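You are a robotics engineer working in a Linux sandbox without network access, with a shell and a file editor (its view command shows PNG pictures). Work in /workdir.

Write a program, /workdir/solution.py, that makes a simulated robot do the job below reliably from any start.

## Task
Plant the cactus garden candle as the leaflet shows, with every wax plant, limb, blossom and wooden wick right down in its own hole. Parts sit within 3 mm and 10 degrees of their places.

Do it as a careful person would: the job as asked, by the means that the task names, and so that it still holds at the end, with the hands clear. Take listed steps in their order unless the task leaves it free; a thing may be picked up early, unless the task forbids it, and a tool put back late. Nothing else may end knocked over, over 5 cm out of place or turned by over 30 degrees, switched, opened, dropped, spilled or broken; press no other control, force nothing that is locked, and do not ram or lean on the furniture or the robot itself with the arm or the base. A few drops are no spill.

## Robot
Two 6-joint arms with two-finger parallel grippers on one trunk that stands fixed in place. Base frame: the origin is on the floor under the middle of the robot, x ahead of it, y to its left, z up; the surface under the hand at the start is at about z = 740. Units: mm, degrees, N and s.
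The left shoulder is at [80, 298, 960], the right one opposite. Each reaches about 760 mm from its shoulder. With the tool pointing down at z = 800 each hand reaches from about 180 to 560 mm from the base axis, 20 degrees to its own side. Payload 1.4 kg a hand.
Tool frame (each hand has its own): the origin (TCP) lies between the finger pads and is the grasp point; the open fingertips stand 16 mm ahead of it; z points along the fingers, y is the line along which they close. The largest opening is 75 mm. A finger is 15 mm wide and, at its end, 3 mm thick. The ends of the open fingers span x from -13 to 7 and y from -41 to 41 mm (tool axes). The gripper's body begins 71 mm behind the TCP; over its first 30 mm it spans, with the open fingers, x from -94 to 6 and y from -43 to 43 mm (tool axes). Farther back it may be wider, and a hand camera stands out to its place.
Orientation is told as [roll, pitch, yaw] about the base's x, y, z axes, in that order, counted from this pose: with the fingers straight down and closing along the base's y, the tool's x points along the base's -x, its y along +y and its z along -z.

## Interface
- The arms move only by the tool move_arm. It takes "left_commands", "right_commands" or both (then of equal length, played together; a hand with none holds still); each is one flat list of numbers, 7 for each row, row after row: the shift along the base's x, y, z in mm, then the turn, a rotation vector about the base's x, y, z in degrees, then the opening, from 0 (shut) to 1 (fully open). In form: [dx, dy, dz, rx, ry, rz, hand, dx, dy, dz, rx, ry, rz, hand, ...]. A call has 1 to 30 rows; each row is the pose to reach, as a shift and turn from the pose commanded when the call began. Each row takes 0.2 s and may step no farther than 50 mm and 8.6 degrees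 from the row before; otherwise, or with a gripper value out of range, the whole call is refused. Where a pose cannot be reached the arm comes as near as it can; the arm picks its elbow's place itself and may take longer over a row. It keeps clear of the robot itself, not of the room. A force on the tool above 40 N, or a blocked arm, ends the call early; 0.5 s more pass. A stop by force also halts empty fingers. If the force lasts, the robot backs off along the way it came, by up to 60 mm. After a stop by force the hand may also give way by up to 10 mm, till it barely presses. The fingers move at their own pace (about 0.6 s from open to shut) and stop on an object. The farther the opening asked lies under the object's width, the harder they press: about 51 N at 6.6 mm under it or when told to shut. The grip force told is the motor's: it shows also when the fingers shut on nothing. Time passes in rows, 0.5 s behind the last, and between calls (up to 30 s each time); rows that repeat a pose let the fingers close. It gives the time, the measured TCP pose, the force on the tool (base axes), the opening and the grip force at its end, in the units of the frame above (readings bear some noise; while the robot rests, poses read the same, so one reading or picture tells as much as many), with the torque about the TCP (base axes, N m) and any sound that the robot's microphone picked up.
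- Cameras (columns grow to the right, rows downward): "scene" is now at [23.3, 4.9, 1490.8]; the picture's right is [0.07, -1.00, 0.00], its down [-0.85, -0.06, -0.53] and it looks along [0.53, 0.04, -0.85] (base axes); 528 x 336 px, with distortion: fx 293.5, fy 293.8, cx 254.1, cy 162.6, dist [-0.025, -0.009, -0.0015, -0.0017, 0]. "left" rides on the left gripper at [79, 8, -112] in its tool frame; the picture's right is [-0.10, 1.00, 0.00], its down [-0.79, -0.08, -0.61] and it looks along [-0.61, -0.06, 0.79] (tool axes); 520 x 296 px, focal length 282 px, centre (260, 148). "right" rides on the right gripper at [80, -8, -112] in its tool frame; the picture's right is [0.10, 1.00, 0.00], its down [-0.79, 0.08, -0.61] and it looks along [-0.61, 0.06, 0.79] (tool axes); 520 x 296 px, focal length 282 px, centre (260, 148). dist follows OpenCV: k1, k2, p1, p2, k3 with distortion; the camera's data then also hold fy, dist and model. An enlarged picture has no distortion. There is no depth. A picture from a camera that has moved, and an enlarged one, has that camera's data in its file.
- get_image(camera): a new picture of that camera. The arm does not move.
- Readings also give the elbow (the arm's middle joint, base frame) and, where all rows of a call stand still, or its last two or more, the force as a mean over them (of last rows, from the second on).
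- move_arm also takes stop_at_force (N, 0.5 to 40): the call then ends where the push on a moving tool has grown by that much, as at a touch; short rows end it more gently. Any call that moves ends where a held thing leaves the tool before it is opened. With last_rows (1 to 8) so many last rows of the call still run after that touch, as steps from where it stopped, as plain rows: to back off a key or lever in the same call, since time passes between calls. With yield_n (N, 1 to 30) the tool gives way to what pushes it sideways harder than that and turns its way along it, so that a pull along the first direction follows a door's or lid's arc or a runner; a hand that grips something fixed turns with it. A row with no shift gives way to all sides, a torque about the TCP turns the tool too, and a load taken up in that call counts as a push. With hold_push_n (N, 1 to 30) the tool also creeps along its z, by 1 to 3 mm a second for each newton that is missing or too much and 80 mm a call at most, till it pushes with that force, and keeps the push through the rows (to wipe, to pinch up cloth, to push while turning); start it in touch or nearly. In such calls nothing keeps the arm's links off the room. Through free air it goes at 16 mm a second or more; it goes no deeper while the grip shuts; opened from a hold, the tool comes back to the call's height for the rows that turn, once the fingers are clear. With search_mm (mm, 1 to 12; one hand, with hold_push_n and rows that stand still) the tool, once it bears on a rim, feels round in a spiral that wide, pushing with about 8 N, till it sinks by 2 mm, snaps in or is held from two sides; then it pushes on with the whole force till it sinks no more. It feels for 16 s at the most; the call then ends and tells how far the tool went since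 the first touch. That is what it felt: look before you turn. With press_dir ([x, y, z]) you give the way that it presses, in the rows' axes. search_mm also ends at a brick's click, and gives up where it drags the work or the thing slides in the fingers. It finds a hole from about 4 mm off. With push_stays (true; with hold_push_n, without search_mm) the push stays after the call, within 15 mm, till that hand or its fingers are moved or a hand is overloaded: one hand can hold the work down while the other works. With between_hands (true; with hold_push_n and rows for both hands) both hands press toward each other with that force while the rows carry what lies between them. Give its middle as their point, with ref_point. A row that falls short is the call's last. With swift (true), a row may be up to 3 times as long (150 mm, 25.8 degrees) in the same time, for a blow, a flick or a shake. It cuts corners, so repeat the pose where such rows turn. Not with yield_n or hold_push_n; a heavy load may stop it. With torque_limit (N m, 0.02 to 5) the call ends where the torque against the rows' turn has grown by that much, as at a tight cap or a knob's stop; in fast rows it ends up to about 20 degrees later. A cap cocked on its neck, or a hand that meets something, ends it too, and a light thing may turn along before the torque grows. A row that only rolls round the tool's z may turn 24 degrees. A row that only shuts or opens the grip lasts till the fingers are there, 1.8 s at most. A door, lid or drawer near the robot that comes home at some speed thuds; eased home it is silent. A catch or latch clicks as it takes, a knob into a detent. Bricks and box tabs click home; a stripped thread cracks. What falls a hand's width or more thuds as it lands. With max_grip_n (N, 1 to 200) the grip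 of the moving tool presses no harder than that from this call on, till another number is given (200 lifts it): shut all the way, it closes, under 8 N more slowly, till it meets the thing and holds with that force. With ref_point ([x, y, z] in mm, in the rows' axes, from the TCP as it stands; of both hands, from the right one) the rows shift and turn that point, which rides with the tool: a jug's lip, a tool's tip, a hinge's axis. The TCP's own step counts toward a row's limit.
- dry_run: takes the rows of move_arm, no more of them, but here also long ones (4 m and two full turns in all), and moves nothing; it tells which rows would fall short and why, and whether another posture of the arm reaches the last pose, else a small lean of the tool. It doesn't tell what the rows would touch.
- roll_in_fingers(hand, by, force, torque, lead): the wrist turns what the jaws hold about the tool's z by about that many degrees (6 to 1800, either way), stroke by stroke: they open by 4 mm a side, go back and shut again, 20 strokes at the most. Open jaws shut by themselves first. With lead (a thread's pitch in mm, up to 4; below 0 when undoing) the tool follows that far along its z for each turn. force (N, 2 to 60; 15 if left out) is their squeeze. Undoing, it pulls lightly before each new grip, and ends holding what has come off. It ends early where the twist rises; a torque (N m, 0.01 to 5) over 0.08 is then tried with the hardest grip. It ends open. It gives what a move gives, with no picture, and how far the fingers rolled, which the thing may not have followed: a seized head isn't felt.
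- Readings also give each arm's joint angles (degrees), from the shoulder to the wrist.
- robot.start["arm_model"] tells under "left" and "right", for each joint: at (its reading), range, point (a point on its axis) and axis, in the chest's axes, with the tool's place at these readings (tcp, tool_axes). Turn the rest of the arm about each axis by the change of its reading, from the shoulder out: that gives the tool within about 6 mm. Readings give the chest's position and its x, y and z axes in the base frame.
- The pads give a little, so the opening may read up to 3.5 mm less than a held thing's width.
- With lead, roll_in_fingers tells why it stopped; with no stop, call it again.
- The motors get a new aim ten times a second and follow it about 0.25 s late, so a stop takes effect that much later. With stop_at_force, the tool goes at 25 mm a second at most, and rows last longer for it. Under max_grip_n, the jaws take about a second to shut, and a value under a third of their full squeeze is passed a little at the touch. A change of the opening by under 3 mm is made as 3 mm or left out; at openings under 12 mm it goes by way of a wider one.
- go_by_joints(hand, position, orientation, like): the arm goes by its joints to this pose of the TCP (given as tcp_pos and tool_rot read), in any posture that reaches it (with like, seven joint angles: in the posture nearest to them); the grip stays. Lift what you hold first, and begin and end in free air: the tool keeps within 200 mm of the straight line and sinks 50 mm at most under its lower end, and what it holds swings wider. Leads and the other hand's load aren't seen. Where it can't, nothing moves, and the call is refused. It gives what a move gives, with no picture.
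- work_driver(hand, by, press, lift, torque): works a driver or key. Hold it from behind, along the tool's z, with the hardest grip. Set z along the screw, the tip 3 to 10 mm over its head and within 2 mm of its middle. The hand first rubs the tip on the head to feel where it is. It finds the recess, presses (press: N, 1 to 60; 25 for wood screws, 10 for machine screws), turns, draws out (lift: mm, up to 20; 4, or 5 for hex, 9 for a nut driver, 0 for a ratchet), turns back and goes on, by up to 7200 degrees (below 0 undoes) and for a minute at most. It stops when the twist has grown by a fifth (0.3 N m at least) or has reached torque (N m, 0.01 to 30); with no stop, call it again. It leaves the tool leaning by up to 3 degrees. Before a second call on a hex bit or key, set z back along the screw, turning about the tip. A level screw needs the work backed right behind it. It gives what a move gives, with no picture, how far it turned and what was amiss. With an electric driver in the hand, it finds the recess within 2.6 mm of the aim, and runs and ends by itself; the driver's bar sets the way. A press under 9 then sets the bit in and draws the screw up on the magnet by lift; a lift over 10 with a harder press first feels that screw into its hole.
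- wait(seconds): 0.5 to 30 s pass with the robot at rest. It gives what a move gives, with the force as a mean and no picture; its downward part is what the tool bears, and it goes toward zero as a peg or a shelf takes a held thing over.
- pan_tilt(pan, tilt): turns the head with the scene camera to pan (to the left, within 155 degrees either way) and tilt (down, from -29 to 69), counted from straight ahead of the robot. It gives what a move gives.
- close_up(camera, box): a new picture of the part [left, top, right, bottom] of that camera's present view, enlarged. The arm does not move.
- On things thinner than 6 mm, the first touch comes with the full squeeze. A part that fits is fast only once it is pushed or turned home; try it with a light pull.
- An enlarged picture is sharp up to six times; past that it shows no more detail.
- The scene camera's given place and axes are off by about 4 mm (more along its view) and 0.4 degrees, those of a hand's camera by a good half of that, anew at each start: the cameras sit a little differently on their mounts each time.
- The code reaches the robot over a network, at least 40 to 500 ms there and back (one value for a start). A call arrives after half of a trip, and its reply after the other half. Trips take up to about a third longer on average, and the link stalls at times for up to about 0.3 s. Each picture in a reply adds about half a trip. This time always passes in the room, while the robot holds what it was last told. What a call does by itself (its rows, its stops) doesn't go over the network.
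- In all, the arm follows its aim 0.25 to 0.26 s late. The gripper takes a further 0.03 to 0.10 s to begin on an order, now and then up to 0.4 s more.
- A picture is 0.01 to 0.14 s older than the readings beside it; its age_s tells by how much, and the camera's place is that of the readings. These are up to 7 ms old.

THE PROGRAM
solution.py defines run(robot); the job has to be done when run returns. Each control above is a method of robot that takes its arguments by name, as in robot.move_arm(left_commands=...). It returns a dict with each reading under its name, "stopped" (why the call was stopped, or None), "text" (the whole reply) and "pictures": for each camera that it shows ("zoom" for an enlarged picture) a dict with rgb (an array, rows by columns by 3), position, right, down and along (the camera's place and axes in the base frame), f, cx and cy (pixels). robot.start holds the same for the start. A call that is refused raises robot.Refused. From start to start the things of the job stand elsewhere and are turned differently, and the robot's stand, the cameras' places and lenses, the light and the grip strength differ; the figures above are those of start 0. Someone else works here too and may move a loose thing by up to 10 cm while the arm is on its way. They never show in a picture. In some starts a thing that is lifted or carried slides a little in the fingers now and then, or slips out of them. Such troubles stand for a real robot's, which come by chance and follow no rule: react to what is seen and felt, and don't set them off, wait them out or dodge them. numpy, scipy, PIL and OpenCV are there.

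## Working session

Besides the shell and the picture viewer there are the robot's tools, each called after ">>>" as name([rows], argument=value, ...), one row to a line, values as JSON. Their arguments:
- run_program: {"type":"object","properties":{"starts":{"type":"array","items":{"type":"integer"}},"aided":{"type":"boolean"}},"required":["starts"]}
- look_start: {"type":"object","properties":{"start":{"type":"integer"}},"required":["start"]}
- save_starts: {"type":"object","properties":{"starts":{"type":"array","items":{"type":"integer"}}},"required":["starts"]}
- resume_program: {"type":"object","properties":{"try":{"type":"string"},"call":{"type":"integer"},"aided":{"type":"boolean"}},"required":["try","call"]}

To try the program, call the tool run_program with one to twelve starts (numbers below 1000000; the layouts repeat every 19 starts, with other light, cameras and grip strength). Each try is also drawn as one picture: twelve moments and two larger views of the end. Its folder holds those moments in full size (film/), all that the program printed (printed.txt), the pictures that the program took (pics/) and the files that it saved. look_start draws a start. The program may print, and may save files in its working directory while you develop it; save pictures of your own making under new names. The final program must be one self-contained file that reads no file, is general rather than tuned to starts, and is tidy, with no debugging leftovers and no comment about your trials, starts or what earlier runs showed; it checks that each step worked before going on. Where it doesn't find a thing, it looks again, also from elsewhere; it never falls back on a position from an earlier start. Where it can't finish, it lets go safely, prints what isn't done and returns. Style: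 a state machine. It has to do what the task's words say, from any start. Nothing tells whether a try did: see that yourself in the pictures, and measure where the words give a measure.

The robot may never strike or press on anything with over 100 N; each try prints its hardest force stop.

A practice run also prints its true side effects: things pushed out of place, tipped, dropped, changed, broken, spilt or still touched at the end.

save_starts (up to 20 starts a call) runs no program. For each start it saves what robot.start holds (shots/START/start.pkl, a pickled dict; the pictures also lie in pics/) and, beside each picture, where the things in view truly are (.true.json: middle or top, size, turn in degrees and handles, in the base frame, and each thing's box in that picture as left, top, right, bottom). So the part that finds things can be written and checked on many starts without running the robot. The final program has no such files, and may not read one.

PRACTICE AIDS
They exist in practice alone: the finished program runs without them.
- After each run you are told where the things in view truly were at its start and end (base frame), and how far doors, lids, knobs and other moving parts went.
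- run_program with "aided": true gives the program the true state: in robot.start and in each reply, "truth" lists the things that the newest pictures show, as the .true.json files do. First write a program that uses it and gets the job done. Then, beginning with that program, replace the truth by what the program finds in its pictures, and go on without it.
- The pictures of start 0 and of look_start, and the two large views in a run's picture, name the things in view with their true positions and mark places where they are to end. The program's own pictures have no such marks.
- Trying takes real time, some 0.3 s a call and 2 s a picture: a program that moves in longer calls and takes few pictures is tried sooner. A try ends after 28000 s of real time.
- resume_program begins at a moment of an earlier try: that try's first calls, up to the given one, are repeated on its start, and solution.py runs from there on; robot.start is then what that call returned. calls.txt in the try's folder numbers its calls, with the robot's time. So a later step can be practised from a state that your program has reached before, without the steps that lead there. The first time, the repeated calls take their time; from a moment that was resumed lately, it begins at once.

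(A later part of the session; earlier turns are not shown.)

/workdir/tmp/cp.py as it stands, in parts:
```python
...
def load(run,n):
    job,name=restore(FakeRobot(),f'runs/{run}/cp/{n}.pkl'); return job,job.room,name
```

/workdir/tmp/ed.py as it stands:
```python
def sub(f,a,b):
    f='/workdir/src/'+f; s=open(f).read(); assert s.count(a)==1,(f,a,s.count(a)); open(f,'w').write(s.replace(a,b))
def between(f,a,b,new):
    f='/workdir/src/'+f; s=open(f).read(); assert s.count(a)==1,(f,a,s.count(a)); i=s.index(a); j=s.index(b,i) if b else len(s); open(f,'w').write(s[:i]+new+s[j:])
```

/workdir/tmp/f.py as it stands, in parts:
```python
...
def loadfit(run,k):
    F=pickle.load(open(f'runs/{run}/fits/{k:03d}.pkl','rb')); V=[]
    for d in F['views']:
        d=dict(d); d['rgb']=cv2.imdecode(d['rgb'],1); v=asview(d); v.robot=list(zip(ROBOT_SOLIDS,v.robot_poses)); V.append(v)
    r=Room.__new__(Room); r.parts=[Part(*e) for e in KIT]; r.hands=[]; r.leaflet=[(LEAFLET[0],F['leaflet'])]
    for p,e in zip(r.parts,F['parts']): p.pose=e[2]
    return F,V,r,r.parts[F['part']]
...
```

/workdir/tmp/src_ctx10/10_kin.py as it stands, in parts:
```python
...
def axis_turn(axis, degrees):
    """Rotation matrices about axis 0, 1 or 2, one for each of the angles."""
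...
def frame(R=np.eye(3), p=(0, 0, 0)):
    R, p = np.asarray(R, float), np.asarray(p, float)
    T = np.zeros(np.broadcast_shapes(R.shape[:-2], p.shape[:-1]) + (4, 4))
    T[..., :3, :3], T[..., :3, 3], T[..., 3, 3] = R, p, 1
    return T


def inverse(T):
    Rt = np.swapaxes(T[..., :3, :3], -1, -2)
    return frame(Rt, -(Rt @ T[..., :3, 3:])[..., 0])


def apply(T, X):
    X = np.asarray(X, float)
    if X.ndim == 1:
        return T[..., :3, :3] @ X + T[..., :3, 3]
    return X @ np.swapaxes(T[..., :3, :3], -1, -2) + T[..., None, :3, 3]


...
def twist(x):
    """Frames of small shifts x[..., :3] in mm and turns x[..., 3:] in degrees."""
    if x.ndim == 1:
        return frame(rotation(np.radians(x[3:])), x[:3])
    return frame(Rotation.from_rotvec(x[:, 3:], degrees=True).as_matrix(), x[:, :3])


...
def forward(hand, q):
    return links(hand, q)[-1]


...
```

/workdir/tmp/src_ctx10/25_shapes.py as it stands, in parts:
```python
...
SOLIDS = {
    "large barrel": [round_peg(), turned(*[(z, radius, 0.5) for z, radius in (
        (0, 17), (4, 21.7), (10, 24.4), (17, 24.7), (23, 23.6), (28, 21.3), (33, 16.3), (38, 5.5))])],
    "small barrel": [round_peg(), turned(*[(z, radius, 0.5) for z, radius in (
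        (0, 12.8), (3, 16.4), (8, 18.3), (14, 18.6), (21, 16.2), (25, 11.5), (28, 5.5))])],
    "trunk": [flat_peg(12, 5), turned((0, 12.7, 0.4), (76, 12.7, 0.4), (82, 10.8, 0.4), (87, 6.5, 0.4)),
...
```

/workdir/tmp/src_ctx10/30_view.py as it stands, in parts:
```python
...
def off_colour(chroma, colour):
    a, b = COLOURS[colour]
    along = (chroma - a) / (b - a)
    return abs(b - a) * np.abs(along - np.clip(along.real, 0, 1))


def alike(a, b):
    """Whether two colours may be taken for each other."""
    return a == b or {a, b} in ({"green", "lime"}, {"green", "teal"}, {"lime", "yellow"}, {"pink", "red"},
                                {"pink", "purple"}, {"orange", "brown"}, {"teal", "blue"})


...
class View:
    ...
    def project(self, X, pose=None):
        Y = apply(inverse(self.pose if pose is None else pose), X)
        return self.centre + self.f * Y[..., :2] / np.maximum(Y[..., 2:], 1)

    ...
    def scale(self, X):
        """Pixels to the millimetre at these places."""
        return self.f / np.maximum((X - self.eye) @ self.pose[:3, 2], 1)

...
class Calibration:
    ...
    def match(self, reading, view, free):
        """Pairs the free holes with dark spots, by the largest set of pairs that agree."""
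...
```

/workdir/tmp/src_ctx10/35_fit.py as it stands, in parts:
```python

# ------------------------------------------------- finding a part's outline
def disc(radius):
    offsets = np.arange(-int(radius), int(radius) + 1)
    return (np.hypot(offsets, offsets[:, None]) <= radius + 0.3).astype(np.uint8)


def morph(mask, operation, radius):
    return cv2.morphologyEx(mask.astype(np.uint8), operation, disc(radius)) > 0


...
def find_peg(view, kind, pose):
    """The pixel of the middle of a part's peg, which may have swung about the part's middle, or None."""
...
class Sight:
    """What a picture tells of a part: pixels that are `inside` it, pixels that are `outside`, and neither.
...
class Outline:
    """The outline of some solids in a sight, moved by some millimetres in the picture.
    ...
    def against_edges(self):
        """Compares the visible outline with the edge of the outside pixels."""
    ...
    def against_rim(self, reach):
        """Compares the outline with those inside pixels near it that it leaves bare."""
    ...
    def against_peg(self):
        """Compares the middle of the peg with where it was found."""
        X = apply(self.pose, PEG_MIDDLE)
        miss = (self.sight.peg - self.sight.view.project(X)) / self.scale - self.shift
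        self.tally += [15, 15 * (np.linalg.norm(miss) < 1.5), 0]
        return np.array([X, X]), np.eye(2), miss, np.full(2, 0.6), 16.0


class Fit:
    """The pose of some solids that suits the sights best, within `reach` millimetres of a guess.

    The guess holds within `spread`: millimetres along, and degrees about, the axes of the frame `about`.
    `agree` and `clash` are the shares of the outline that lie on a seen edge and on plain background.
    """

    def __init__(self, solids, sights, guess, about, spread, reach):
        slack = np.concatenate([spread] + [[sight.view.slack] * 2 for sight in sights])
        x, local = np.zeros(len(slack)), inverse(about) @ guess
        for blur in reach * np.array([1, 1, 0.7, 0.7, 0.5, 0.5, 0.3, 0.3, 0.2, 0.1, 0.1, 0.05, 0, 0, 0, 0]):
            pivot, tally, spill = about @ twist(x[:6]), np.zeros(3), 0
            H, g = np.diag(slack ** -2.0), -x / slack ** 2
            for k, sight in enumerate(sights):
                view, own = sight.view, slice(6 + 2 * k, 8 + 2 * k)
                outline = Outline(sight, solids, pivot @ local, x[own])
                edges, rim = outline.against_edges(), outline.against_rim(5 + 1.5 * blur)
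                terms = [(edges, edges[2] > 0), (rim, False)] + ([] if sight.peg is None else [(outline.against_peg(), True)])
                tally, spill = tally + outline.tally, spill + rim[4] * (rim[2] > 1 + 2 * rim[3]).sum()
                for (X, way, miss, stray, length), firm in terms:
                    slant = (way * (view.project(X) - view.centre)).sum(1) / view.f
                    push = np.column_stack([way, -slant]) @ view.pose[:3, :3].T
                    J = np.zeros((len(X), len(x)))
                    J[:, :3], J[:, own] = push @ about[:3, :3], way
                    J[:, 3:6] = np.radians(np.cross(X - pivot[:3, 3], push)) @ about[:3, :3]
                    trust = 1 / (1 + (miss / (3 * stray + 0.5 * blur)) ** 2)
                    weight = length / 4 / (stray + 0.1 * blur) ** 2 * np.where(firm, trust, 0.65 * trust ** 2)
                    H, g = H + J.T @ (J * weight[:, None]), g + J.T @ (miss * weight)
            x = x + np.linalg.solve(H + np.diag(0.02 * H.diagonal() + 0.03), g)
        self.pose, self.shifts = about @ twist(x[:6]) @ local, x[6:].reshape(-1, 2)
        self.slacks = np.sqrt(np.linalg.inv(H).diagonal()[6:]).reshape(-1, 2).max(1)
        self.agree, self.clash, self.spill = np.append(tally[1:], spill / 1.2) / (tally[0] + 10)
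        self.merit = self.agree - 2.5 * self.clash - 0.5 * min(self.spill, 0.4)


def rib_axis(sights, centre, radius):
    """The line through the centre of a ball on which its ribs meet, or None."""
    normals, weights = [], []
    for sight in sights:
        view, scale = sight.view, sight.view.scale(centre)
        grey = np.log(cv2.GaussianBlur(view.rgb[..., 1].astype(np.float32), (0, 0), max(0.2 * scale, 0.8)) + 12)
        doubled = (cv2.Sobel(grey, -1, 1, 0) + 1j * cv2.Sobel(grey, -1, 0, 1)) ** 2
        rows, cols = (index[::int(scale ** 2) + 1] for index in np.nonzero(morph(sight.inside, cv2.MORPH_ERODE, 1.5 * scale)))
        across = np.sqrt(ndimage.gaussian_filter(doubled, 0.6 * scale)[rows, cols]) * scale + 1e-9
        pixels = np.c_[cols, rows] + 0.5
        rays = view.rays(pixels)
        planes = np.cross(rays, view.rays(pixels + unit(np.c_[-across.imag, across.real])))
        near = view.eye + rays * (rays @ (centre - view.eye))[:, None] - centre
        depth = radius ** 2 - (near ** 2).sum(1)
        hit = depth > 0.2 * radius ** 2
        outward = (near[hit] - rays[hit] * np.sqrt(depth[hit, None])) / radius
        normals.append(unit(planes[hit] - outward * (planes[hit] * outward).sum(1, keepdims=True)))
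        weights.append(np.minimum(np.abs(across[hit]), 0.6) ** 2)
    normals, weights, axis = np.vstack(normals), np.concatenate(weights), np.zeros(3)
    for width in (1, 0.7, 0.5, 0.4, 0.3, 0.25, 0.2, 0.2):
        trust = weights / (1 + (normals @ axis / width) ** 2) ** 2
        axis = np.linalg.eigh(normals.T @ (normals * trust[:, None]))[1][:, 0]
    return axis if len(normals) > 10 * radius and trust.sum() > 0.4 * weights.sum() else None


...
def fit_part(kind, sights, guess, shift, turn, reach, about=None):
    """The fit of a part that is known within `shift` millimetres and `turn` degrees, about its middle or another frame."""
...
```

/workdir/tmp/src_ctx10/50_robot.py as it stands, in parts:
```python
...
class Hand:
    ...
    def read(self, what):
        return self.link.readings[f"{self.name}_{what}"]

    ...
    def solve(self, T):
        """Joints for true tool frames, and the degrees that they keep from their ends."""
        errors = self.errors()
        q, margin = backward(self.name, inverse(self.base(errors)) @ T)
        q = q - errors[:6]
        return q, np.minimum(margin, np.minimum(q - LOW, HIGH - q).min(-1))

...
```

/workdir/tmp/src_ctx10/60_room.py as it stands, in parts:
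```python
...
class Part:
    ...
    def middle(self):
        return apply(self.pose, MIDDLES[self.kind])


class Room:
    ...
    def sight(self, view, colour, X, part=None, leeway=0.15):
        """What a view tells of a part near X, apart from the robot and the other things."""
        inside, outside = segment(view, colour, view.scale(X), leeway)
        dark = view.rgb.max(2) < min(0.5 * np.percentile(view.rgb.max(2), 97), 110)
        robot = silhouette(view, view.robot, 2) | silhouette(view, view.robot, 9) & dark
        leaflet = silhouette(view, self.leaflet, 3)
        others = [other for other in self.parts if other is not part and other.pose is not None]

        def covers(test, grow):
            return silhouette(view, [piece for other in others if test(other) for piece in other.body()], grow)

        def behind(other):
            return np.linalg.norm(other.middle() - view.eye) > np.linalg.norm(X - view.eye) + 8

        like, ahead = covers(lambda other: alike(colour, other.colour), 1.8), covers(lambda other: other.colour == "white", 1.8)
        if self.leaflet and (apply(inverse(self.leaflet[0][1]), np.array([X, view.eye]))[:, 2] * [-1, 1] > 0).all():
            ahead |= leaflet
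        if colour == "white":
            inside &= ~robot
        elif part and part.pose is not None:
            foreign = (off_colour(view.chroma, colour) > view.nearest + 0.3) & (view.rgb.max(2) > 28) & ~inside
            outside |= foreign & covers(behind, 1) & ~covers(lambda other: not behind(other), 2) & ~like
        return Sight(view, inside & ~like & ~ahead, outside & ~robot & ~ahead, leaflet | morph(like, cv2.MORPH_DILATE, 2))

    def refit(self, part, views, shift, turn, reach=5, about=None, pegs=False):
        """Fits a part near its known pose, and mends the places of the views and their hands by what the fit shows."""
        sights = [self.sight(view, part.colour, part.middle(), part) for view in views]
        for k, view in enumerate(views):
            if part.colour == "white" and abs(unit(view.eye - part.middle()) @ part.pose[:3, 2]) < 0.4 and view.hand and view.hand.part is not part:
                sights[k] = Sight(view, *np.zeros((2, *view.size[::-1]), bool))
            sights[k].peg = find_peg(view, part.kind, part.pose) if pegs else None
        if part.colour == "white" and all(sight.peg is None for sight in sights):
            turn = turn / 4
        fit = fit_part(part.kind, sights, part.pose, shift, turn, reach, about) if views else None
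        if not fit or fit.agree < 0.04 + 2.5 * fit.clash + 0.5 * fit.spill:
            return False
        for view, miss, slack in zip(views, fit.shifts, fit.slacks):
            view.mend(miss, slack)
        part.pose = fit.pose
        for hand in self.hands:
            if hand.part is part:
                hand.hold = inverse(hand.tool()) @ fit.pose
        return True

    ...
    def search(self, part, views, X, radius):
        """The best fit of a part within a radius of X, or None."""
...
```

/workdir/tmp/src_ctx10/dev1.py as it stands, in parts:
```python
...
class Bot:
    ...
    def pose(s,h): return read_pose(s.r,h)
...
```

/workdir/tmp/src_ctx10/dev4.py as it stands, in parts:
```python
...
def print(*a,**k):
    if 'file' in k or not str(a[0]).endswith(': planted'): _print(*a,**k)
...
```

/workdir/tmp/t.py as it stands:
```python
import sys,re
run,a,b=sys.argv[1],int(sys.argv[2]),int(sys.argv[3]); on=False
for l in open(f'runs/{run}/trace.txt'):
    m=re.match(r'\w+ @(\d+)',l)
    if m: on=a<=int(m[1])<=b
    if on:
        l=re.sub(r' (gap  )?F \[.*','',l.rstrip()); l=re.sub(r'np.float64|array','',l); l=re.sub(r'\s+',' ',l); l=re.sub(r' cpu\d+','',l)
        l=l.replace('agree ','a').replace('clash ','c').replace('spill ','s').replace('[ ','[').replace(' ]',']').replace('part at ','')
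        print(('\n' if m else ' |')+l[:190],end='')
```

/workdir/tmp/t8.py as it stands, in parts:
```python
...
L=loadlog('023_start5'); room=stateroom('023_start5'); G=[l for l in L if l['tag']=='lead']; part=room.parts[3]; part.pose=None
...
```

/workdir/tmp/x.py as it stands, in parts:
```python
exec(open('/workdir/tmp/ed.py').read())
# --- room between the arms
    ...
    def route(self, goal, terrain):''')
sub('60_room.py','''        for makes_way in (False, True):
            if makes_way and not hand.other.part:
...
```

View /workdir/tmp/o.png

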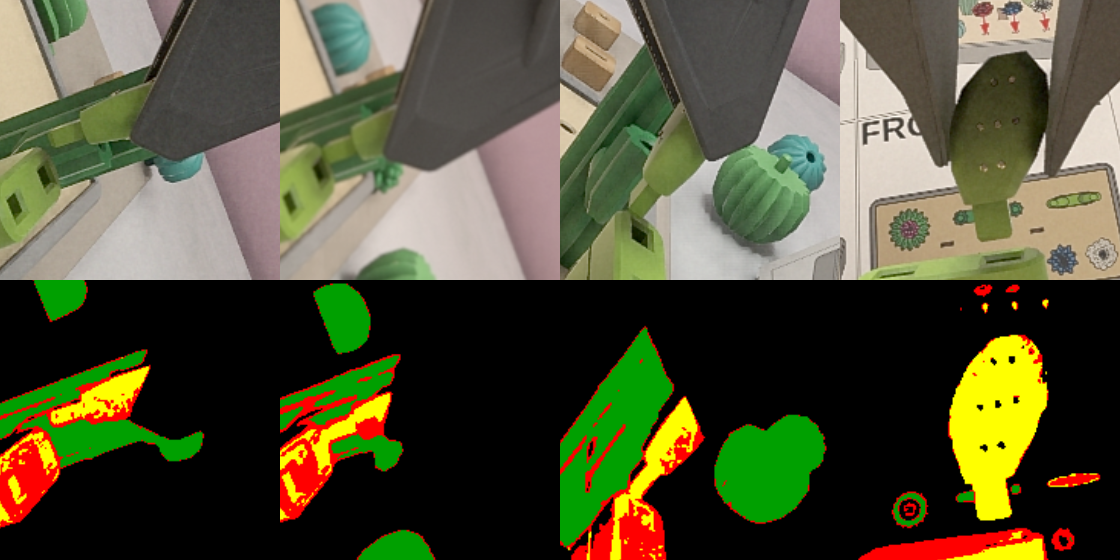

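```bash
cd /workdir && export OMP_NUM_THREADS=1; python3 - <<'E'
exec(open('/workdir/tmp/ed.py').read())
between('35_fit.py','class Fit:','def rib_axis','''class Fit:
    """The pose of some solids that suits the sights best, within `reach` millimetres of a guess.

    The guess holds within `spread`: millimetres along, and degrees about, the axes of the frame `about`.
    Each sight may be shifted by its view's slack, and may show all things a little too thick or too thin.
    `agree` and `clash` are the shares of the outline that lie on a seen edge and on plain background.
    """

    def __init__(self, solids, sights, guess, about, spread, reach):
        slack = np.concatenate([spread] + [[sight.view.slack, sight.view.slack, SWELL] for sight in sights])
        x, local = np.zeros(len(slack)), inverse(about) @ guess
        for blur in reach * np.array([1, 1, 0.7, 0.7, 0.5, 0.5, 0.3, 0.3, 0.2, 0.1, 0.1, 0.05, 0, 0, 0, 0]):
            pivot, tally, spill = about @ twist(x[:6]), np.zeros(3), 0
            H, g = np.diag(slack ** -2.0), -x / slack ** 2
            for k, sight in enumerate(sights):
                view, own = sight.view, slice(6 + 3 * k, 9 + 3 * k)
                outline = Outline(sight, solids, pivot @ local, x[own][:2])
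                edges, rim = outline.against_edges(), outline.against_rim(5 + 1.5 * blur)
                terms = [(edges, edges[2] > 0, -1), (rim, False, 1)]
                terms += [] if sight.peg is None else [(outline.against_peg(), True, 0)]
                tally, spill = tally + outline.tally, spill + rim[4] * (rim[2] > 1 + 2 * rim[3]).sum()
                for (X, way, miss, stray, length), firm, outward in terms:
                    slant = (way * (view.project(X) - view.centre)).sum(1) / view.f
                    push = np.column_stack([way, -slant]) @ view.pose[:3, :3].T
                    J, miss = np.zeros((len(X), len(x))), miss - outward * x[own][2]
                    J[:, :3], J[:, own] = push @ about[:3, :3], np.c_[way, np.full(len(X), outward)]
                    J[:, 3:6] = np.radians(np.cross(X - pivot[:3, 3], push)) @ about[:3, :3]
                    trust = 1 / (1 + (miss / (3 * stray + 0.5 * blur)) ** 2)
                    weight = length / 4 / (stray + 0.1 * blur) ** 2 * np.where(firm, trust, 0.65 * trust ** 2)
                    H, g = H + J.T @ (J * weight[:, None]), g + J.T @ (miss * weight)
            x = x + np.linalg.solve(H + np.diag(0.02 * H.diagonal() + 0.03), g)
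        self.pose, self.shifts = about @ twist(x[:6]) @ local, x[6:].reshape(-1, 3)[:, :2]
        self.slacks = np.sqrt(np.linalg.inv(H).diagonal()[6:]).reshape(-1, 3)[:, :2].max(1)
        self.agree, self.clash, self.spill = np.append(tally[1:], spill / 1.2) / (tally[0] + 10)
        self.merit = self.agree - 2.5 * self.clash - 0.5 * min(self.spill, 0.4)


''')
sub('35_fit.py',"# ------------------------------------------------- finding a part's outline\n","# ------------------------------------------------- finding a part's outline\nSWELL = 0.25\n\n\n")
between('60_room.py',"        like, ahead = covers(","    def refit(",'''        like, ahead = covers(lambda other: alike(colour, other.colour), 1.8), covers(lambda other: other.colour == "white", 1.8)
        if self.leaflet and (apply(inverse(self.leaflet[0][1]), np.array([X, view.eye]))[:, 2] * [-1, 1] > 0).all():
            ahead |= leaflet
        plain = inside & ~like
        if colour == "white":
            plain &= ~robot
        elif part and part.pose is not None:
            off, twins = off_colour(view.chroma, colour) - view.nearest, covers(lambda other: other.colour == colour, 1.8)
            plain |= morph(inside & (off <= 0), cv2.MORPH_OPEN, 0.7 * view.scale(X)) & ~twins
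            foreign = morph(off > np.where(like, 0.07, 0.3), cv2.MORPH_CLOSE, 0.7 * view.scale(X)) & (view.rgb.max(2) > 28)
            outside |= foreign & covers(behind, 1) & ~covers(lambda other: not behind(other), 2) & ~twins & ~plain
        return Sight(view, plain & ~ahead, outside & ~robot & ~ahead, leaflet | morph(like, cv2.MORPH_DILATE, 2))

''')
E
cat > tmp/h.py <<'E'
__name__='x'
exec(open('tmp/f.py').read())
import collections
def bc(kind,T):
    c=np.vstack([s.corners for s in SOLIDS[kind]]); return apply(T,(c.min(0)+c.max(0))/2)
def yaw(T): return np.degrees(np.arctan2(T[1,0],T[0,0]))
def tilt(T): return np.degrees(np.arccos(T[2,2].clip(-1,1)))
def cases(runs,kind='small pad'):
    for run in runs:
        st=None;w=None
        for l in open(f'runs/{run}/trace.txt'):
            if m:=re.match(r'(\w+) @(\d+)',l): st=m[1]
            if m:=re.match(r'(pick|hand_over) @.* w (\d+)',l): w=m[2]
            if (m:=re.search(r'refit#(\d+) \w+ '+kind,l)) and st in('pick','check_hold','line_up'): yield run,int(m[1]),st,w
RUNS=['036_start%d'%s for s in (1,3,6,8,13,14,15)]
def err(kind,T,F):
    t=F['true']; return np.r_[bc(kind,T)-(np.array(t['centre'])-F['C0']),(yaw(T)-t['yaw']+180)%360-180,tilt(T)-t['tilt']]
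if sys.argv[0].endswith('h.py'):
  G=collections.defaultdict(list)
  for run,k,st,w in cases(RUNS):
    F,V,r,p=loadfit(run,k)
    if not F['true'] or F['true']['tilt']>7: continue
    e=err(p.kind,F['before'],F); T=F['before'].copy(); c=bc(p.kind,T)
    T=frame(axis_turn(2,-e[3]),c-e[:3]-axis_turn(2,-e[3])@c)@T
    row=[]
    for SWELL,sc in ((0.001,1),(0.25,1),(0.25,1/3)):
        p.pose=T; S=[r.sight(v,p.colour,p.middle(),p) for v in V]
        a=list(F['args'])+[5,None,False][len(F['args'])-2:]
        for s in S: s.peg=find_peg(s.view,p.kind,T) if a[4] else None
        f=fit_part(p.kind,S,T,a[0]*sc,a[1]*sc,a[2],a[3]); row.append(np.r_[err(p.kind,f.pose,F),f.merit])
    G[st,w].append(row)
  for k in sorted(G):
    A=np.array(G[k]); print(k,len(A))
    for j in range(A.shape[1]): print('   mean',A[:,j].mean(0),'sd',A[:,j].std(0))
E
time python3 tmp/h.py
```

```text
('check_hold', '10') 17
   mean [-0.21 -0.38  1.57  3.7   0.8   0.25] sd [0.43 0.99 1.97 2.88 3.32 0.06]
   mean [-0.19 -0.48  1.46  2.75  1.22  0.24] sd [0.42 0.87 2.06 2.53 2.97 0.07]
   mean [-0.02 -0.16  0.78  0.91 -0.17  0.24] sd [0.12 0.44 1.3  0.72 2.37 0.08]
('check_hold', '24') 14
   mean [ 1.36  0.12 -0.25 -0.54  1.17  0.41] sd [1.24 0.7  0.76 1.22 2.33 0.06]
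   mean [ 0.52  0.2  -0.04 -0.38  0.88  0.4 ] sd [0.96 0.62 0.66 1.45 1.89 0.05]
   mean [ 0.28  0.12  0.01 -0.26 -0.21  0.39] sd [0.56 0.3  0.46 0.61 1.11 0.06]
('line_up', '10') 17
   mean [ 0.17 -0.03  0.38  3.01 -0.09  0.33] sd [0.4  0.71 0.48 2.45 2.76 0.03]
   mean [ 0.18 -0.08  0.42  1.81 -0.06  0.33] sd [0.37 0.71 0.49 1.74 2.54 0.03]
   mean [ 0.16 -0.01  0.44  0.75 -1.31  0.33] sd [0.14 0.53 0.42 0.66 1.92 0.03]
('line_up', '24') 22
   mean [ 0.93  0.28  0.35 -0.28  0.89  0.43] sd [1.29 0.91 0.53 3.37 3.22 0.08]
   mean [ 0.7   0.26  0.32 -1.06  0.58  0.44] sd [1.18 0.82 0.5  3.64 2.25 0.08]
   mean [ 0.51  0.09  0.38 -0.43 -0.33  0.43] sd [0.88 0.54 0.42 1.22 1.87 0.08]
('pick', '10') 10
   mean [ 0.14 -0.29  0.06  2.37  1.91  0.68] sd [0.21 0.13 0.17 1.68 0.49 0.08]
   mean [ 0.07 -0.3   0.06  1.34  1.62  0.68] sd [0.17 0.12 0.13 1.11 0.72 0.08]
   mean [ 0.05 -0.15  0.02  0.23  0.67  0.69] sd [0.11 0.08 0.04 0.4  0.35 0.08]
('pick', '24') 12
   mean [ 1.65  0.02 -0.16 -0.78  2.07  0.7 ] sd [0.48 0.56 0.27 1.35 1.19 0.09]
   mean [ 0.63  0.05  0.05 -0.34  1.82  0.69] sd [0.13 0.53 0.17 0.75 0.99 0.08]
   mean [ 0.12  0.03  0.06 -0.01  0.9   0.7 ] sd [0.05 0.25 0.04 0.17 0.52 0.08]
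real	0m52.969s
user	0m51.736s
sys	0m0.757s
```

```bash
cd /workdir && export OMP_NUM_THREADS=1; cat > tmp/h2.py <<'E'
__name__='x'
exec(open('tmp/f.py').read())
import collections
src=open('src/35_fit.py').read(); exec(src[src.index('class Fit:'):src.index('def rib_axis')].replace("        self.slacks =","        self.swell=x[6:].reshape(-1,3)[:,2]\n        self.slacks ="))
SWELL=1.0
G=collections.defaultdict(list)
for run in sorted(glob.glob('runs/035*'))[:6]:
    run=run[5:]; st=None
    for l in open(f'runs/{run}/trace.txt'):
        if m:=re.match(r'(\w+) @(\d+)',l): st=m[1]
        if (m:=re.search(r'refit#(\d+) .* True',l)) and st=='release':
            F,V,r,p=loadfit(run,int(m[1])); p.pose=F['before']
            if F['before'][2,3]>790 and p.kind!='small pad': continue
            S=[r.sight(v,p.colour,p.middle(),p) for v in V]
            f=fit_part(p.kind,S,F['before'],0.2,0.5,3,frame(p=F['before'][:3,3]))
            for v,s in zip(V,f.swell): G[p.kind,'hand' if v.hand else 'scene'].append((s,v.scale(p.middle())))
for k in sorted(G):
    A=np.array(G[k]); print(k,len(A),'swell %.2f sd %.2f scale %.1f'%(np.median(A[:,0]),A[:,0].std(),np.median(A[:,1])))
E
time python3 tmp/h2.py
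```

```text
('large barrel', 'hand') 12 swell 0.35 sd 0.29 scale 3.5
('large barrel', 'scene') 3 swell -0.15 sd 0.13 scale 1.8
('large pad', 'hand') 14 swell -0.30 sd 0.25 scale 2.8
('large pad', 'scene') 6 swell -0.25 sd 0.07 scale 1.9
('leafy rosette', 'hand') 14 swell -0.30 sd 0.27 scale 4.5
('leafy rosette', 'scene') 2 swell 0.08 sd 0.02 scale 2.0
('pale rosette', 'hand') 14 swell 0.13 sd 0.65 scale 4.5
('pale rosette', 'scene') 5 swell 0.44 sd 0.26 scale 2.0
('plump rosette', 'hand') 24 swell -0.36 sd 0.22 scale 4.7
('plump rosette', 'scene') 7 swell 0.04 sd 0.17 scale 2.0
('rose', 'hand') 14 swell -0.37 sd 0.37 scale 4.6
('rose', 'scene') 3 swell 0.04 sd 0.16 scale 2.0
('small barrel', 'hand') 12 swell 0.05 sd 0.12 scale 4.1
('small barrel', 'scene') 1 swell -0.44 sd 0.00 scale 2.1
('small pad', 'hand') 46 swell -0.01 sd 0.44 scale 4.1
('small pad', 'scene') 14 swell 0.06 sd 0.50 scale 2.0
('trunk', 'hand') 16 swell -0.12 sd 0.19 scale 2.2
('trunk', 'scene') 7 swell -0.20 sd 0.10 scale 2.0
('wick', 'hand') 24 swell -0.22 sd 0.28 scale 4.3
('wick', 'scene') 1 swell -0.09 sd 0.00 scale 2.0
real	0m18.322s
user	0m18.189s
sys	0m0.239s
```

```bash
cd /workdir && export OMP_NUM_THREADS=1; cat > tmp/k2.py <<'E'
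exec(open('tmp/lib.py').read())
for run in sys.argv[1:]:
  for d in sorted(glob.glob('runs/'+run)):
    K=pickle.load(open(d+'/k.pkl','rb')); last={}; L=[]
    for i,(n,aim,q,F,T) in enumerate(K):
        A,Q=forward(n,aim)[:3,3],forward(n,q)[:3,3]; lag=np.linalg.norm(A-Q); L.append(lag)
        if lag>13 and n in last: print(d[-2:],i,n,'aim moved',(A-last[n]).round(0),'lag',(A-Q).round(0),'at',Q.round(0),'F',F)
        last[n]=A
    print(d,np.percentile(L,[50,90,99]))
E
python3 tmp/k2.py '036_start0' 036_start10 036_start16 '035*' | cut -c1-150 | head -70
```

```text
t0 80 right aim moved [-0.  0. -7.] lag [ -2.  -3. -13.] at [586.  82. 872.] F [0.8, 0.9, 2.5]
t0 144 left aim moved [ 2.  0. 37.] lag [ 4.  0. 31.] at [504. 286. 799.] F [7.6, -0.3, -13.3]
t0 154 left aim moved [ 1. -0. 38.] lag [ 4. -1. 32.] at [502. 286. 797.] F [6.6, -1.4, -15.6]
t0 191 left aim moved [ 2. -0. 38.] lag [12.  1. 29.] at [492. 347. 805.] F [9.4, 0.7, -12.5]
t0 282 right aim moved [-4. -3. -7.] lag [ -6.  -3. -14.] at [569. -27. 871.] F [0.4, -0.5, 1.6]
t0 309 right aim moved [ -7.   0. -10.] lag [ -0.  -4. -15.] at [558.  12. 888.] F [-2.8, -2.0, 5.5]
t0 310 right aim moved [-0. -3. -6.] lag [ -1.  -7. -20.] at [559.  12. 887.] F [-1.4, 0.1, 1.6]
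t0 311 right aim moved [-1. -3. -4.] lag [ -1.  -9. -24.] at [558.  11. 887.] F [-1.4, -0.6, 2.6]
t0 312 right aim moved [-0. -2. -8.] lag [ -2. -12. -31.] at [559.  12. 886.] F [-1.0, 0.9, 2.8]
t0 313 right aim moved [-1.  6. 10.] lag [ -4.  -7. -22.] at [559.  14. 886.] F [0.4, 1.9, 1.9]
t0 314 right aim moved [1. 1. 5.] lag [ -2.  -7. -17.] at [559.  15. 886.] F [0.1, 1.0, 2.2]
t0 315 right aim moved [ 0.  0. -0.] lag [ -2.  -7. -17.] at [558.  15. 886.] F [1.6, 3.5, -1.0]
t0 316 right aim moved [-0. -0. -1.] lag [ -2.  -7. -17.] at [558.  15. 885.] F [0.4, 0.8, 2.8]
t0 395 right aim moved [0. 0. 0.] lag [14.  9. 18.] at [561. -30. 819.] F [-3.0, -2.6, 0.9]
runs/036_start0 [ 2.33  5.46 24.96]
10 112 right aim moved [-0.  0. -6.] lag [ -6.  -1. -14.] at [ 635. -110.  848.] F [-1.7, -0.3, 1.7]
10 113 right aim moved [-0.  0. -0.] lag [ -5.  -1. -15.] at [ 634. -110.  848.] F [-1.3, -0.7, 2.7]
10 147 left aim moved [ 1.  0. 37.] lag [ 9. -0. 30.] at [540. 260. 806.] F [10.3, -0.7, -11.9]
10 148 left aim moved [ 1.  3. -5.] lag [20.  0. 25.] at [530. 263. 806.] F [-0.8, -0.1, -3.6]
10 149 left aim moved [0. 0. 0.] lag [20.  0. 24.] at [530. 263. 807.] F [-1.3, -1.5, -6.6]
10 150 left aim moved [ -2.   2. -17.] lag [16.  3.  9.] at [532. 263. 805.] F [-4.5, -0.4, 2.9]
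10 170 left aim moved [-3.  2. -8.] lag [ -6.   4. -16.] at [629. -94. 890.] F [1.1, -0.8, 1.9]
10 174 left aim moved [ -1.   1. -14.] lag [ -4.   3. -16.] at [627. -93. 881.] F [2.4, -0.4, 2.4]
10 259 left aim moved [ -5.   1. -11.] lag [ -5.   3. -13.] at [632. -17. 864.] F [-1.5, 1.0, 0.7]
10 273 left aim moved [ -7.   1. -13.] lag [ -4.   3. -13.] at [632. -16. 864.] F [-0.2, 0.6, 1.0]
10 287 left aim moved [ -6.   3. -11.] lag [ -5.   3. -13.] at [631. -18. 864.] F [0.3, 0.2, 2.1]
10 302 left aim moved [ -7.   3. -12.] lag [ -5.   4. -13.] at [634. -17. 864.] F [-0.7, 0.7, 0.3]
10 394 right aim moved [-2. -1. 16.] lag [ -8.  -2. -19.] at [640. -17. 931.] F [-34.4, -12.5, -2.1]
10 423 right aim moved [-5. -0. -7.] lag [ -7.   0. -12.] at [ 646. -213.  862.] F [1.0, 0.1, 1.2]
10 436 right aim moved [-6. -2. -8.] lag [ -6.   0. -12.] at [ 645. -213.  862.] F [-0.4, -0.3, 1.2]
10 449 right aim moved [-5.  2. -7.] lag [ -6.  -1. -12.] at [ 643. -214.  862.] F [0.3, 0.4, 1.9]
runs/036_start10 [ 3.32  9.48 17.42]
16 54 left aim moved [ -4.   5. -25.] lag [ -3.   6. -14.] at [425. 136. 786.] F [-0.5, -0.5, 6.0]
16 175 left aim moved [ 2.  0. 37.] lag [16.  1. 32.] at [491. 309. 788.] F [6.7, 0.8, -12.5]
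16 176 left aim moved [-4.  2. -1.] lag [12.  1. 27.] at [491. 310. 791.] F [2.0, -2.0, -12.6]
16 177 left aim moved [0. 0. 0.] lag [13.  2. 26.] at [491. 310. 792.] F [3.6, -2.5, -13.6]
16 178 left aim moved [ -2.   1. -17.] lag [11.  3.  9.] at [490. 310. 792.] F [2.5, -0.3, -1.7]
16 290 left aim moved [0. 0. 0.] lag [-9.  3. -9.] at [514. 222. 788.] F [0.0, -0.9, 0.6]
16 303 right aim moved [ 2.  2. 42.] lag [ 5. -1. 35.] at [496. 222. 794.] F [3.5, 4.1, -7.6]
16 317 right aim moved [ -2.  -1. -10.] lag [ -5.  -2. -12.] at [575. -89. 862.] F [0.3, 0.1, 1.9]
16 413 left aim moved [-10.  -4. -13.] lag [ 4. -5. 15.] at [569. -38. 876.] F [-1.5, 2.0, -1.2]
16 583 left aim moved [-2.  1. -8.] lag [ -4.   3. -13.] at [585.  36. 849.] F [-1.7, -0.3, 2.7]
16 584 left aim moved [-0.  0. -0.] lag [ -4.   3. -13.] at [585.  36. 849.] F [-1.2, -0.3, 2.0]
16 585 left aim moved [ 0. -0.  0.] lag [ -5.   3. -13.] at [586.  36. 849.] F [-1.9, 1.3, 2.0]
16 586 left aim moved [-3.  1. -6.] lag [ -9.   4. -19.] at [586.  35. 849.] F [0.6, -0.8, 3.6]
runs/036_start16 [ 2.49  5.9  15.93]
38 102 right aim moved [ -1.  -1. -12.] lag [ -5.  -5. -17.] at [589.  87. 875.] F [2.2, 1.7, 2.3]
38 103 right aim moved [ 0.  0. -0.] lag [ -5.  -5. -15.] at [589.  87. 873.] F [-2.0, -1.8, 1.5]
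38 104 right aim moved [-2. -2. -8.] lag [ -6.  -6. -19.] at [588.  86. 870.] F [-5.2, -3.2, 1.3]
38 296 left aim moved [-3.  1. -4.] lag [ -7.   2. -11.] at [528. 141. 805.] F [-1.7, -0.6, 2.7]
38 443 left aim moved [-0. -0. -8.] lag [ -5.   3. -15.] at [592.  -3. 878.] F [1.7, -0.5, 2.2]
38 502 right aim moved [ -2.  -1. -11.] lag [ -5.  -5. -17.] at [585.   7. 874.] F [-1.1, 0.2, 1.8]
38 503 right aim moved [ 0.  0. -0.] lag [ -5.  -6. -16.] at [585.   8. 873.] F [-1.4, -0.8, 2.1]
38 504 right aim moved [-3. -2. -8.] lag [ -9. -10. -23.] at [585.  10. 872.] F [-0.3, 0.5, 2.2]
38 513 right aim moved [ -2.  -1. -13.] lag [ -5.  -5. -17.] at [583.   4. 873.] F [-0.6, -0.4, 0.9]
38 514 right aim moved [ 0.  0. -0.] lag [ -5.  -7. -16.] at [583.   6. 872.] F [-1.2, -0.6, 2.0]
38 515 right aim moved [-3. -2. -8.] lag [ -8. -10. -22.] at [583.   8. 870.] F [0.6, 0.9, 3.0]
38 517 right aim moved [ 5.  3. 21.] lag [ 5. -2. 14.] at [581.   6. 874.] F [0.7, 2.9, -2.8]
38 602 right aim moved [ -1.  -1. -10.] lag [ -2.  -3. -16.] at [597. -14. 844.] F [-2.2, -0.5, 2.3]
38 603 right aim moved [ 0.  0. -0.] lag [ -4.  -4. -16.] at [599. -14. 844.] F [-2.3, -0.1, 1.2]
38 604 right aim moved [-1. -2. -7.] lag [ -5.  -5. -22.] at [599. -14. 843.] F [-2.3, -0.5, 2.9]
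38 723 left aim moved [-3.  1. -5.] lag [ -9.   5. -15.] at [522.  94. 836.] F [0.2, 0.0, 4.2]
38 834 left aim moved [ -2.   1. -11.] lag [ -7.   5. -17.] at [587.  -8. 878.] F [-1.3, 1.7, 2.3]
38 835 left aim moved [ 0.  0. -0.] lag [ -8.   4. -17.] at [588.  -6. 878.] F [-0.2, 0.0, 1.6]
38 836 left aim moved [-3.  2. -7.] lag [-11.   8. -25.] at [588.  -9. 878.] F [0.0, -0.4, 2.0]
38 860 left aim moved [-0. -0. -7.] lag [ -5.   3. -12.] at [587.  -4. 873.] F [-1.7, -0.8, 1.4]
runs/035_start38 [ 2.68  6.33 18.36]
40 377 left aim moved [ -1.   0. -10.] lag [ -5.   5. -14.] at [538. -40. 870.] F [-0.5, 0.4, 0.9]
40 378 left aim moved [ 0. -0. -0.] lag [ -5.   6. -13.] at [538. -41. 869.] F [-0.1, -0.7, 3.2]
40 379 left aim moved [-2.  1. -6.] lag [ -7.   9. -18.] at [537. -43. 868.] F [0.0, -1.1, 1.9]
```

```bash
cd /workdir && export OMP_NUM_THREADS=1; cat > tmp/k3.py <<'E'
exec(open('tmp/lib.py').read())
for run in sys.argv[1:]:
  for d in sorted(glob.glob('runs/'+run)):
    try: K=pickle.load(open(d+'/k.pkl','rb'))
    except: continue
    last={}; L=[]
    for i,(n,aim,q,F,T) in enumerate(K):
        A,Q=forward(n,aim)[:3,3],forward(n,q)[:3,3]
        if n in last and 22<(A-last[n])[2]<45 and np.hypot(*(A-last[n])[:2])<8:
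            L.append(np.linalg.norm(A-Q))
            if L[-1]>9: print(d[5:],i,n,'aim moved',(A-last[n]).round(0),'lag',(A-Q).round(0),'at',Q.round(0),'F',F)
        last[n]=A
    if L: ALL=globals().get('ALL',[])+L
print(len(ALL),np.percentile(ALL,[10,50,90,97]))
E
python3 tmp/k3.py '03[2345]*' | cut -c1-150 | head -40
```

```text
034_start5 174 left aim moved [ 1. -0. 25.] lag [ 0.  1. 10.] at [565. 142. 824.] F [5.9, 0.0, -0.2]
034_start5 183 left aim moved [ 1. -0. 25.] lag [ 1.  1. 20.] at [564. 142. 814.] F [0.4, -0.3, -4.4]
034_start5 202 left aim moved [ 1. -0. 25.] lag [-0. -2. 12.] at [564. 141. 823.] F [6.3, -0.3, -1.1]
034_start5 210 left aim moved [ 1. -0. 25.] lag [ 0. -1.  9.] at [563. 141. 826.] F [0.2, 0.3, -0.9]
034_start5 219 left aim moved [ 1. -0. 24.] lag [-0. -1. 13.] at [564. 141. 822.] F [6.8, 0.3, -4.0]
034_start5 315 left aim moved [ 1. -0. 25.] lag [ 1. -0. 15.] at [564. 142. 820.] F [-0.1, 0.6, -2.9]
034_start5 323 left aim moved [ 1. -0. 25.] lag [ 1.  1. 17.] at [564. 141. 817.] F [-4.8, 0.2, -3.6]
034_start5 332 left aim moved [ 1. -0. 25.] lag [ 1.  0. 17.] at [564. 141. 818.] F [1.4, -0.8, -3.7]
034_start5 345 left aim moved [ 2. -0. 25.] lag [ 1. -0. 19.] at [563. 140. 815.] F [-2.3, 0.8, -3.3]
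034_start5 431 left aim moved [ 1. -0. 24.] lag [ 1. -1. 17.] at [564. 140. 816.] F [1.0, -0.3, -3.4]
034_start5 439 left aim moved [ 1. -0. 25.] lag [ 1. -1. 10.] at [563. 140. 823.] F [1.0, -0.9, -0.5]
034_start7 221 left aim moved [ 2. -1. 24.] lag [ 2.  0. 11.] at [509. -14. 822.] F [1.2, -0.1, -3.4]
035_start38 123 right aim moved [ 3.  1. 43.] lag [ 2.  1. 11.] at [621.  78. 842.] F [-0.3, 0.2, -1.3]
035_start45 87 left aim moved [ 0.  0. 37.] lag [ 2. -3.  9.] at [ 350. -167.  831.] F [-3.7, 2.8, -1.5]
035_start45 90 left aim moved [ 0.  0. 36.] lag [ 1. -3.  9.] at [ 350. -169.  829.] F [0.1, 1.2, -1.8]
035_start46 128 left aim moved [ 1.  0. 39.] lag [4. 1. 8.] at [599. 253. 848.] F [0.9, -0.1, -2.0]
035_start49 467 left aim moved [-3.  0. 23.] lag [10.  2. 26.] at [541. 259. 790.] F [8.8, -1.7, -10.6]
035_start52 66 left aim moved [ 1. -0. 39.] lag [ 4. -1.  9.] at [673. 194. 812.] F [-1.9, 0.3, -0.7]
541 [2.44 4.69 7.15 9.15]
```

```bash
cd /workdir && sed -n '/^def backward/,/^def /p' src/10_kin.py; grep -n "^LOW\|^HIGH\|LOW, HIGH" src/10_kin.py; cat tmp/p1.py; sed -n '/^def dark_spots/,/^class Calibration/p' src/30_view.py; python3 tmp/t.py 036_start3 640 670 | cut -c1-420 | head -8
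```

```text
def backward(hand, T):
    """Joints for tool frames, and the degrees that they keep from their ends and from full stretch."""
    R = T[..., :3, :3]
    c = T[..., :3, 3] - R @ WRIST_TO_TCP - np.array([60.0, 300.0 * SIDE[hand], 960.0])
    heading = np.degrees(np.arctan2(c[..., 1], c[..., 0]))
    M = axis_turn(2, -heading) @ R @ FLANGE.T
    yaw = np.degrees(np.arcsin(np.clip(M[..., 1, 0], -1, 1)))
    pitch = np.arctan2(-M[..., 2, 0], M[..., 0, 0])
    roll = np.degrees(np.arctan2(-M[..., 1, 2], M[..., 1, 1]))
    r = np.hypot(c[..., 0], c[..., 1]) - 20 - WRIST_LINK * np.cos(pitch)
    z = c[..., 2] + WRIST_LINK * np.sin(pitch)
    cos = (r * r + z * z - UPPER_ARM ** 2 - FOREARM ** 2) / (2 * UPPER_ARM * FOREARM)
    bend = np.arccos(np.clip(cos, -1, 1))
    shoulder = np.degrees(np.arctan2(r, z) - np.arctan2(FOREARM * np.sin(bend), UPPER_ARM + FOREARM * np.cos(bend)))
    elbow = np.degrees(bend) + FOREARM_BEND
    q = np.stack([heading, shoulder, elbow, np.degrees(pitch) - shoulder - elbow + 90, yaw, roll], -1)
    return q, np.minimum(np.minimum(q - LOW, HIGH - q).min(-1), 200 * (1 - cos))


def read_pose(reply, hand):
85:LOW = np.array([-120.0, -88, 19, -88, -88, -118])
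86:HIGH = np.array([120.0, 118, 175, 88, 88, 118])
123:    return q, np.minimum(np.minimum(q - LOW, HIGH - q).min(-1), 200 * (1 - cos))
exec(open('tmp/lib.py').read())
def runof(k): return sorted(glob.glob(f'runs/02[234]_start{k}/state.pkl'))[-1].split('/')[1]
def lean(T): return np.degrees(np.arccos(-T[2,2]))
def simulate(k,only=None):
    room=stateroom(runof(k)); goals=leaflet_goals(); out=[]
    for goal in goals:
        t=time.process_time(); cands=[p for p in room.parts if str(p)==goal.name and all(g.part is not p for g in goals)]; kind=cands[0].kind; P=goal.poses(kind)[0][0]
        if only and not re.search(only,goal.name): part=cands[0]; part.pose=P; goal.part=part; continue
        ways=[(Planner(room,p,goal.poses(kind),0).from_rest(),p) for p in cands]
        way,part=min(ways,key=lambda e:e[0].cost); txt='%.1f '%way.cost; cost=way.cost
        for n in range(6):
            if way.hand is None: txt+='FAIL'; cost=99; break
            h=way.hand
            if h.part is None: txt+='%s%.0f/w%.0f'%(h.name[0].upper(),lean(part.pose@way.grasp),way.width)
            if way.target is not None:
                h.part=None; part.pose=way.target; txt+='>%.0f'%lean(part.pose@way.grasp)
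                if apart(part.pose,P)[0]<3:
                    if SYMMETRY[part.kind]==2 and apart(part.pose,P)[1]>90: txt+=' flipped'
                    break
                txt+=' seat(%d,%d) '%tuple(part.pose[:2,3]); way=Planner(room,part,goal.poses(kind),0).from_rest()
            else:
                h.part=None; o=h.other; o.part=part; o.hold=inverse(way.next_grasp); o.width=way.next_width; part.pose=h.frames(way.meeting)[-1]@inverse(way.grasp)
                txt+=' PASS w%.0f'%o.width; way=Planner(room,part,goal.poses(kind),0).from_hand(o,way.next_grasp)
        for h in room.hands: h.part=None
        part.pose=P; goal.part=part
        if cost>LIMIT: out.append(f"{goal.name.split(' ',1)[1] if 'ros' not in goal.name and 'bloss' not in goal.name else goal.name.split()[0]}: {txt} [{time.process_time()-t:.0f}s]")
    print(k,int(room.link.base[0,3]),'; '.join(out),flush=True)
LIMIT=8
if __name__=='__main__':
    for k in sys.argv[2:]: simulate(int(k),sys.argv[1])
    import resource; print('mem',resource.getrusage(0).ru_maxrss/1000)
def dark_spots(rgb, size):
    """Column, row and area of the dark spots up to that size on even ground."""
    grey = cv2.GaussianBlur(rgb[..., :2].mean(2).astype(np.float32), (0, 0), 0.6)
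    ground = cv2.morphologyEx(grey, cv2.MORPH_CLOSE, np.ones((size, size)))
    dark = 1 - grey / (ground + 1)
    labels, _ = ndimage.label((dark > 0.22) & (ground > 50))
    spots = []
    for label, (rows, cols) in enumerate(ndimage.find_objects(labels), 1):
        window = np.s_[max(rows.start - 3, 0):rows.stop + 3, max(cols.start - 3, 0):cols.stop + 3]
        spot = (labels[window] == label).astype(np.uint8)
        extent = (rows.stop - rows.start, cols.stop - cols.start)
        if spot.shape != (extent[0] + 6, extent[1] + 6) or max(extent) > 2.5 * size or spot.sum() < 4:
            continue
        near = cv2.dilate(spot, np.ones((3, 3))) > 0
        ring = grey[window][(cv2.dilate(spot, np.ones((5, 5))) > 0) & ~near]
        peak = dark[window][near].max()
        if peak > 0.3 and ring.min() > 0.72 * np.median(ring):
            weight = np.clip(dark[window] / peak - 0.3, 0, 0.4) * near / 0.4
            row, col = ndimage.center_of_mass(weight)
            spots.append((cols.start - 2.5 + col, rows.start - 2.5 + row, weight.sum()))
    return np.array(spots).reshape(-1, 3)


def dark_mouths(view, holes, sizes):
    """Middles and areas in pixels of the dark parts of chamfered holes, and the sine of the view's slope."""
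    sight = unit(holes - view.eye)
    sine = np.maximum(-sight[:, 2], 0.05)
    away = unit(sight * [1, 1, 0])
    hidden = CHAMFER * np.maximum(np.sqrt(1 - sine ** 2) / sine - 1, 0)
    share = np.maximum(1 - hidden * (np.abs(away[:, :2]) / sizes).max(1), 0.01)
    area = sizes.prod(1) * np.where(sizes[:, 0] == sizes[:, 1], np.pi / 4, 1) * share * sine
    slant = sight @ view.pose[:3, 2]
    return holes + away * hidden[:, None] / 2 - [0, 0, CHAMFER], area * view.scale(holes) ** 2 / np.maximum(slant, 0.3), sine


def find_trough(points):
    """The board's frame from dark spots that were laid out at the height of the wax."""
    spots, holes = points @ [1, 1j, 0], MARKS[:len(TROUGH_HOLES)] @ [1, 1j, 0]
    tree, best = cKDTree(points[:, :2]), (0, None)
    for a, b in ((5, 10), (0, 2), (6, 9)):
        factors = (spots[:, None] - spots) / (holes[a] - holes[b])
        for i, j in np.argwhere(np.abs(np.abs(factors) - 1) < 0.05):
            laid = (np.append(holes, 0) - holes[a]) * factors[i, j] + spots[i]
            misses = tree.query(np.c_[laid.real, laid.imag][:-1])[0]
            score = np.maximum(1 - (misses / 4) ** 2, 0).sum()
            if score > best[0]:
                best = score, frame(axis_turn(2, np.angle(factors[i, j], deg=True)), [laid[-1].real, laid[-1].imag, 0])
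    return best[1] if best[0] > 7 else None


class Calibration:

plan_on @643 t941
line_up @643 t941 cost 9.6 lean 93 to [31. -107. 836.] | anchor left 19.5 | TROUBLE the left arm does not reach there
recover @647 t946
check_hold @648 t948 | TRUE pre belief [27.8 -107.4 857.4] yaw -90 tilt 3 true [28. -106. 856.] yaw -89.0 tilt 9 | refit#45 lime small pad True a0.27 c0.00 s0.00 moved [2.6 -1.4 1.] [-1.7 -7.3 -3.9] l(2.0)[0.3 -0.] r(0.3)[0.1 0.1] | TRUE post belief [28.5 -108.4 858.5] yaw -94 tilt 6 true [28. -106. 856.] yaw -89.0 tilt 9
plan_on @652 t948
line_up @652 t948 cost 10.0 lean 93 to [31. -107. 836.] | anchor left 21.9 | TROUBLE the left arm does not reach there
recover @656 t953
```

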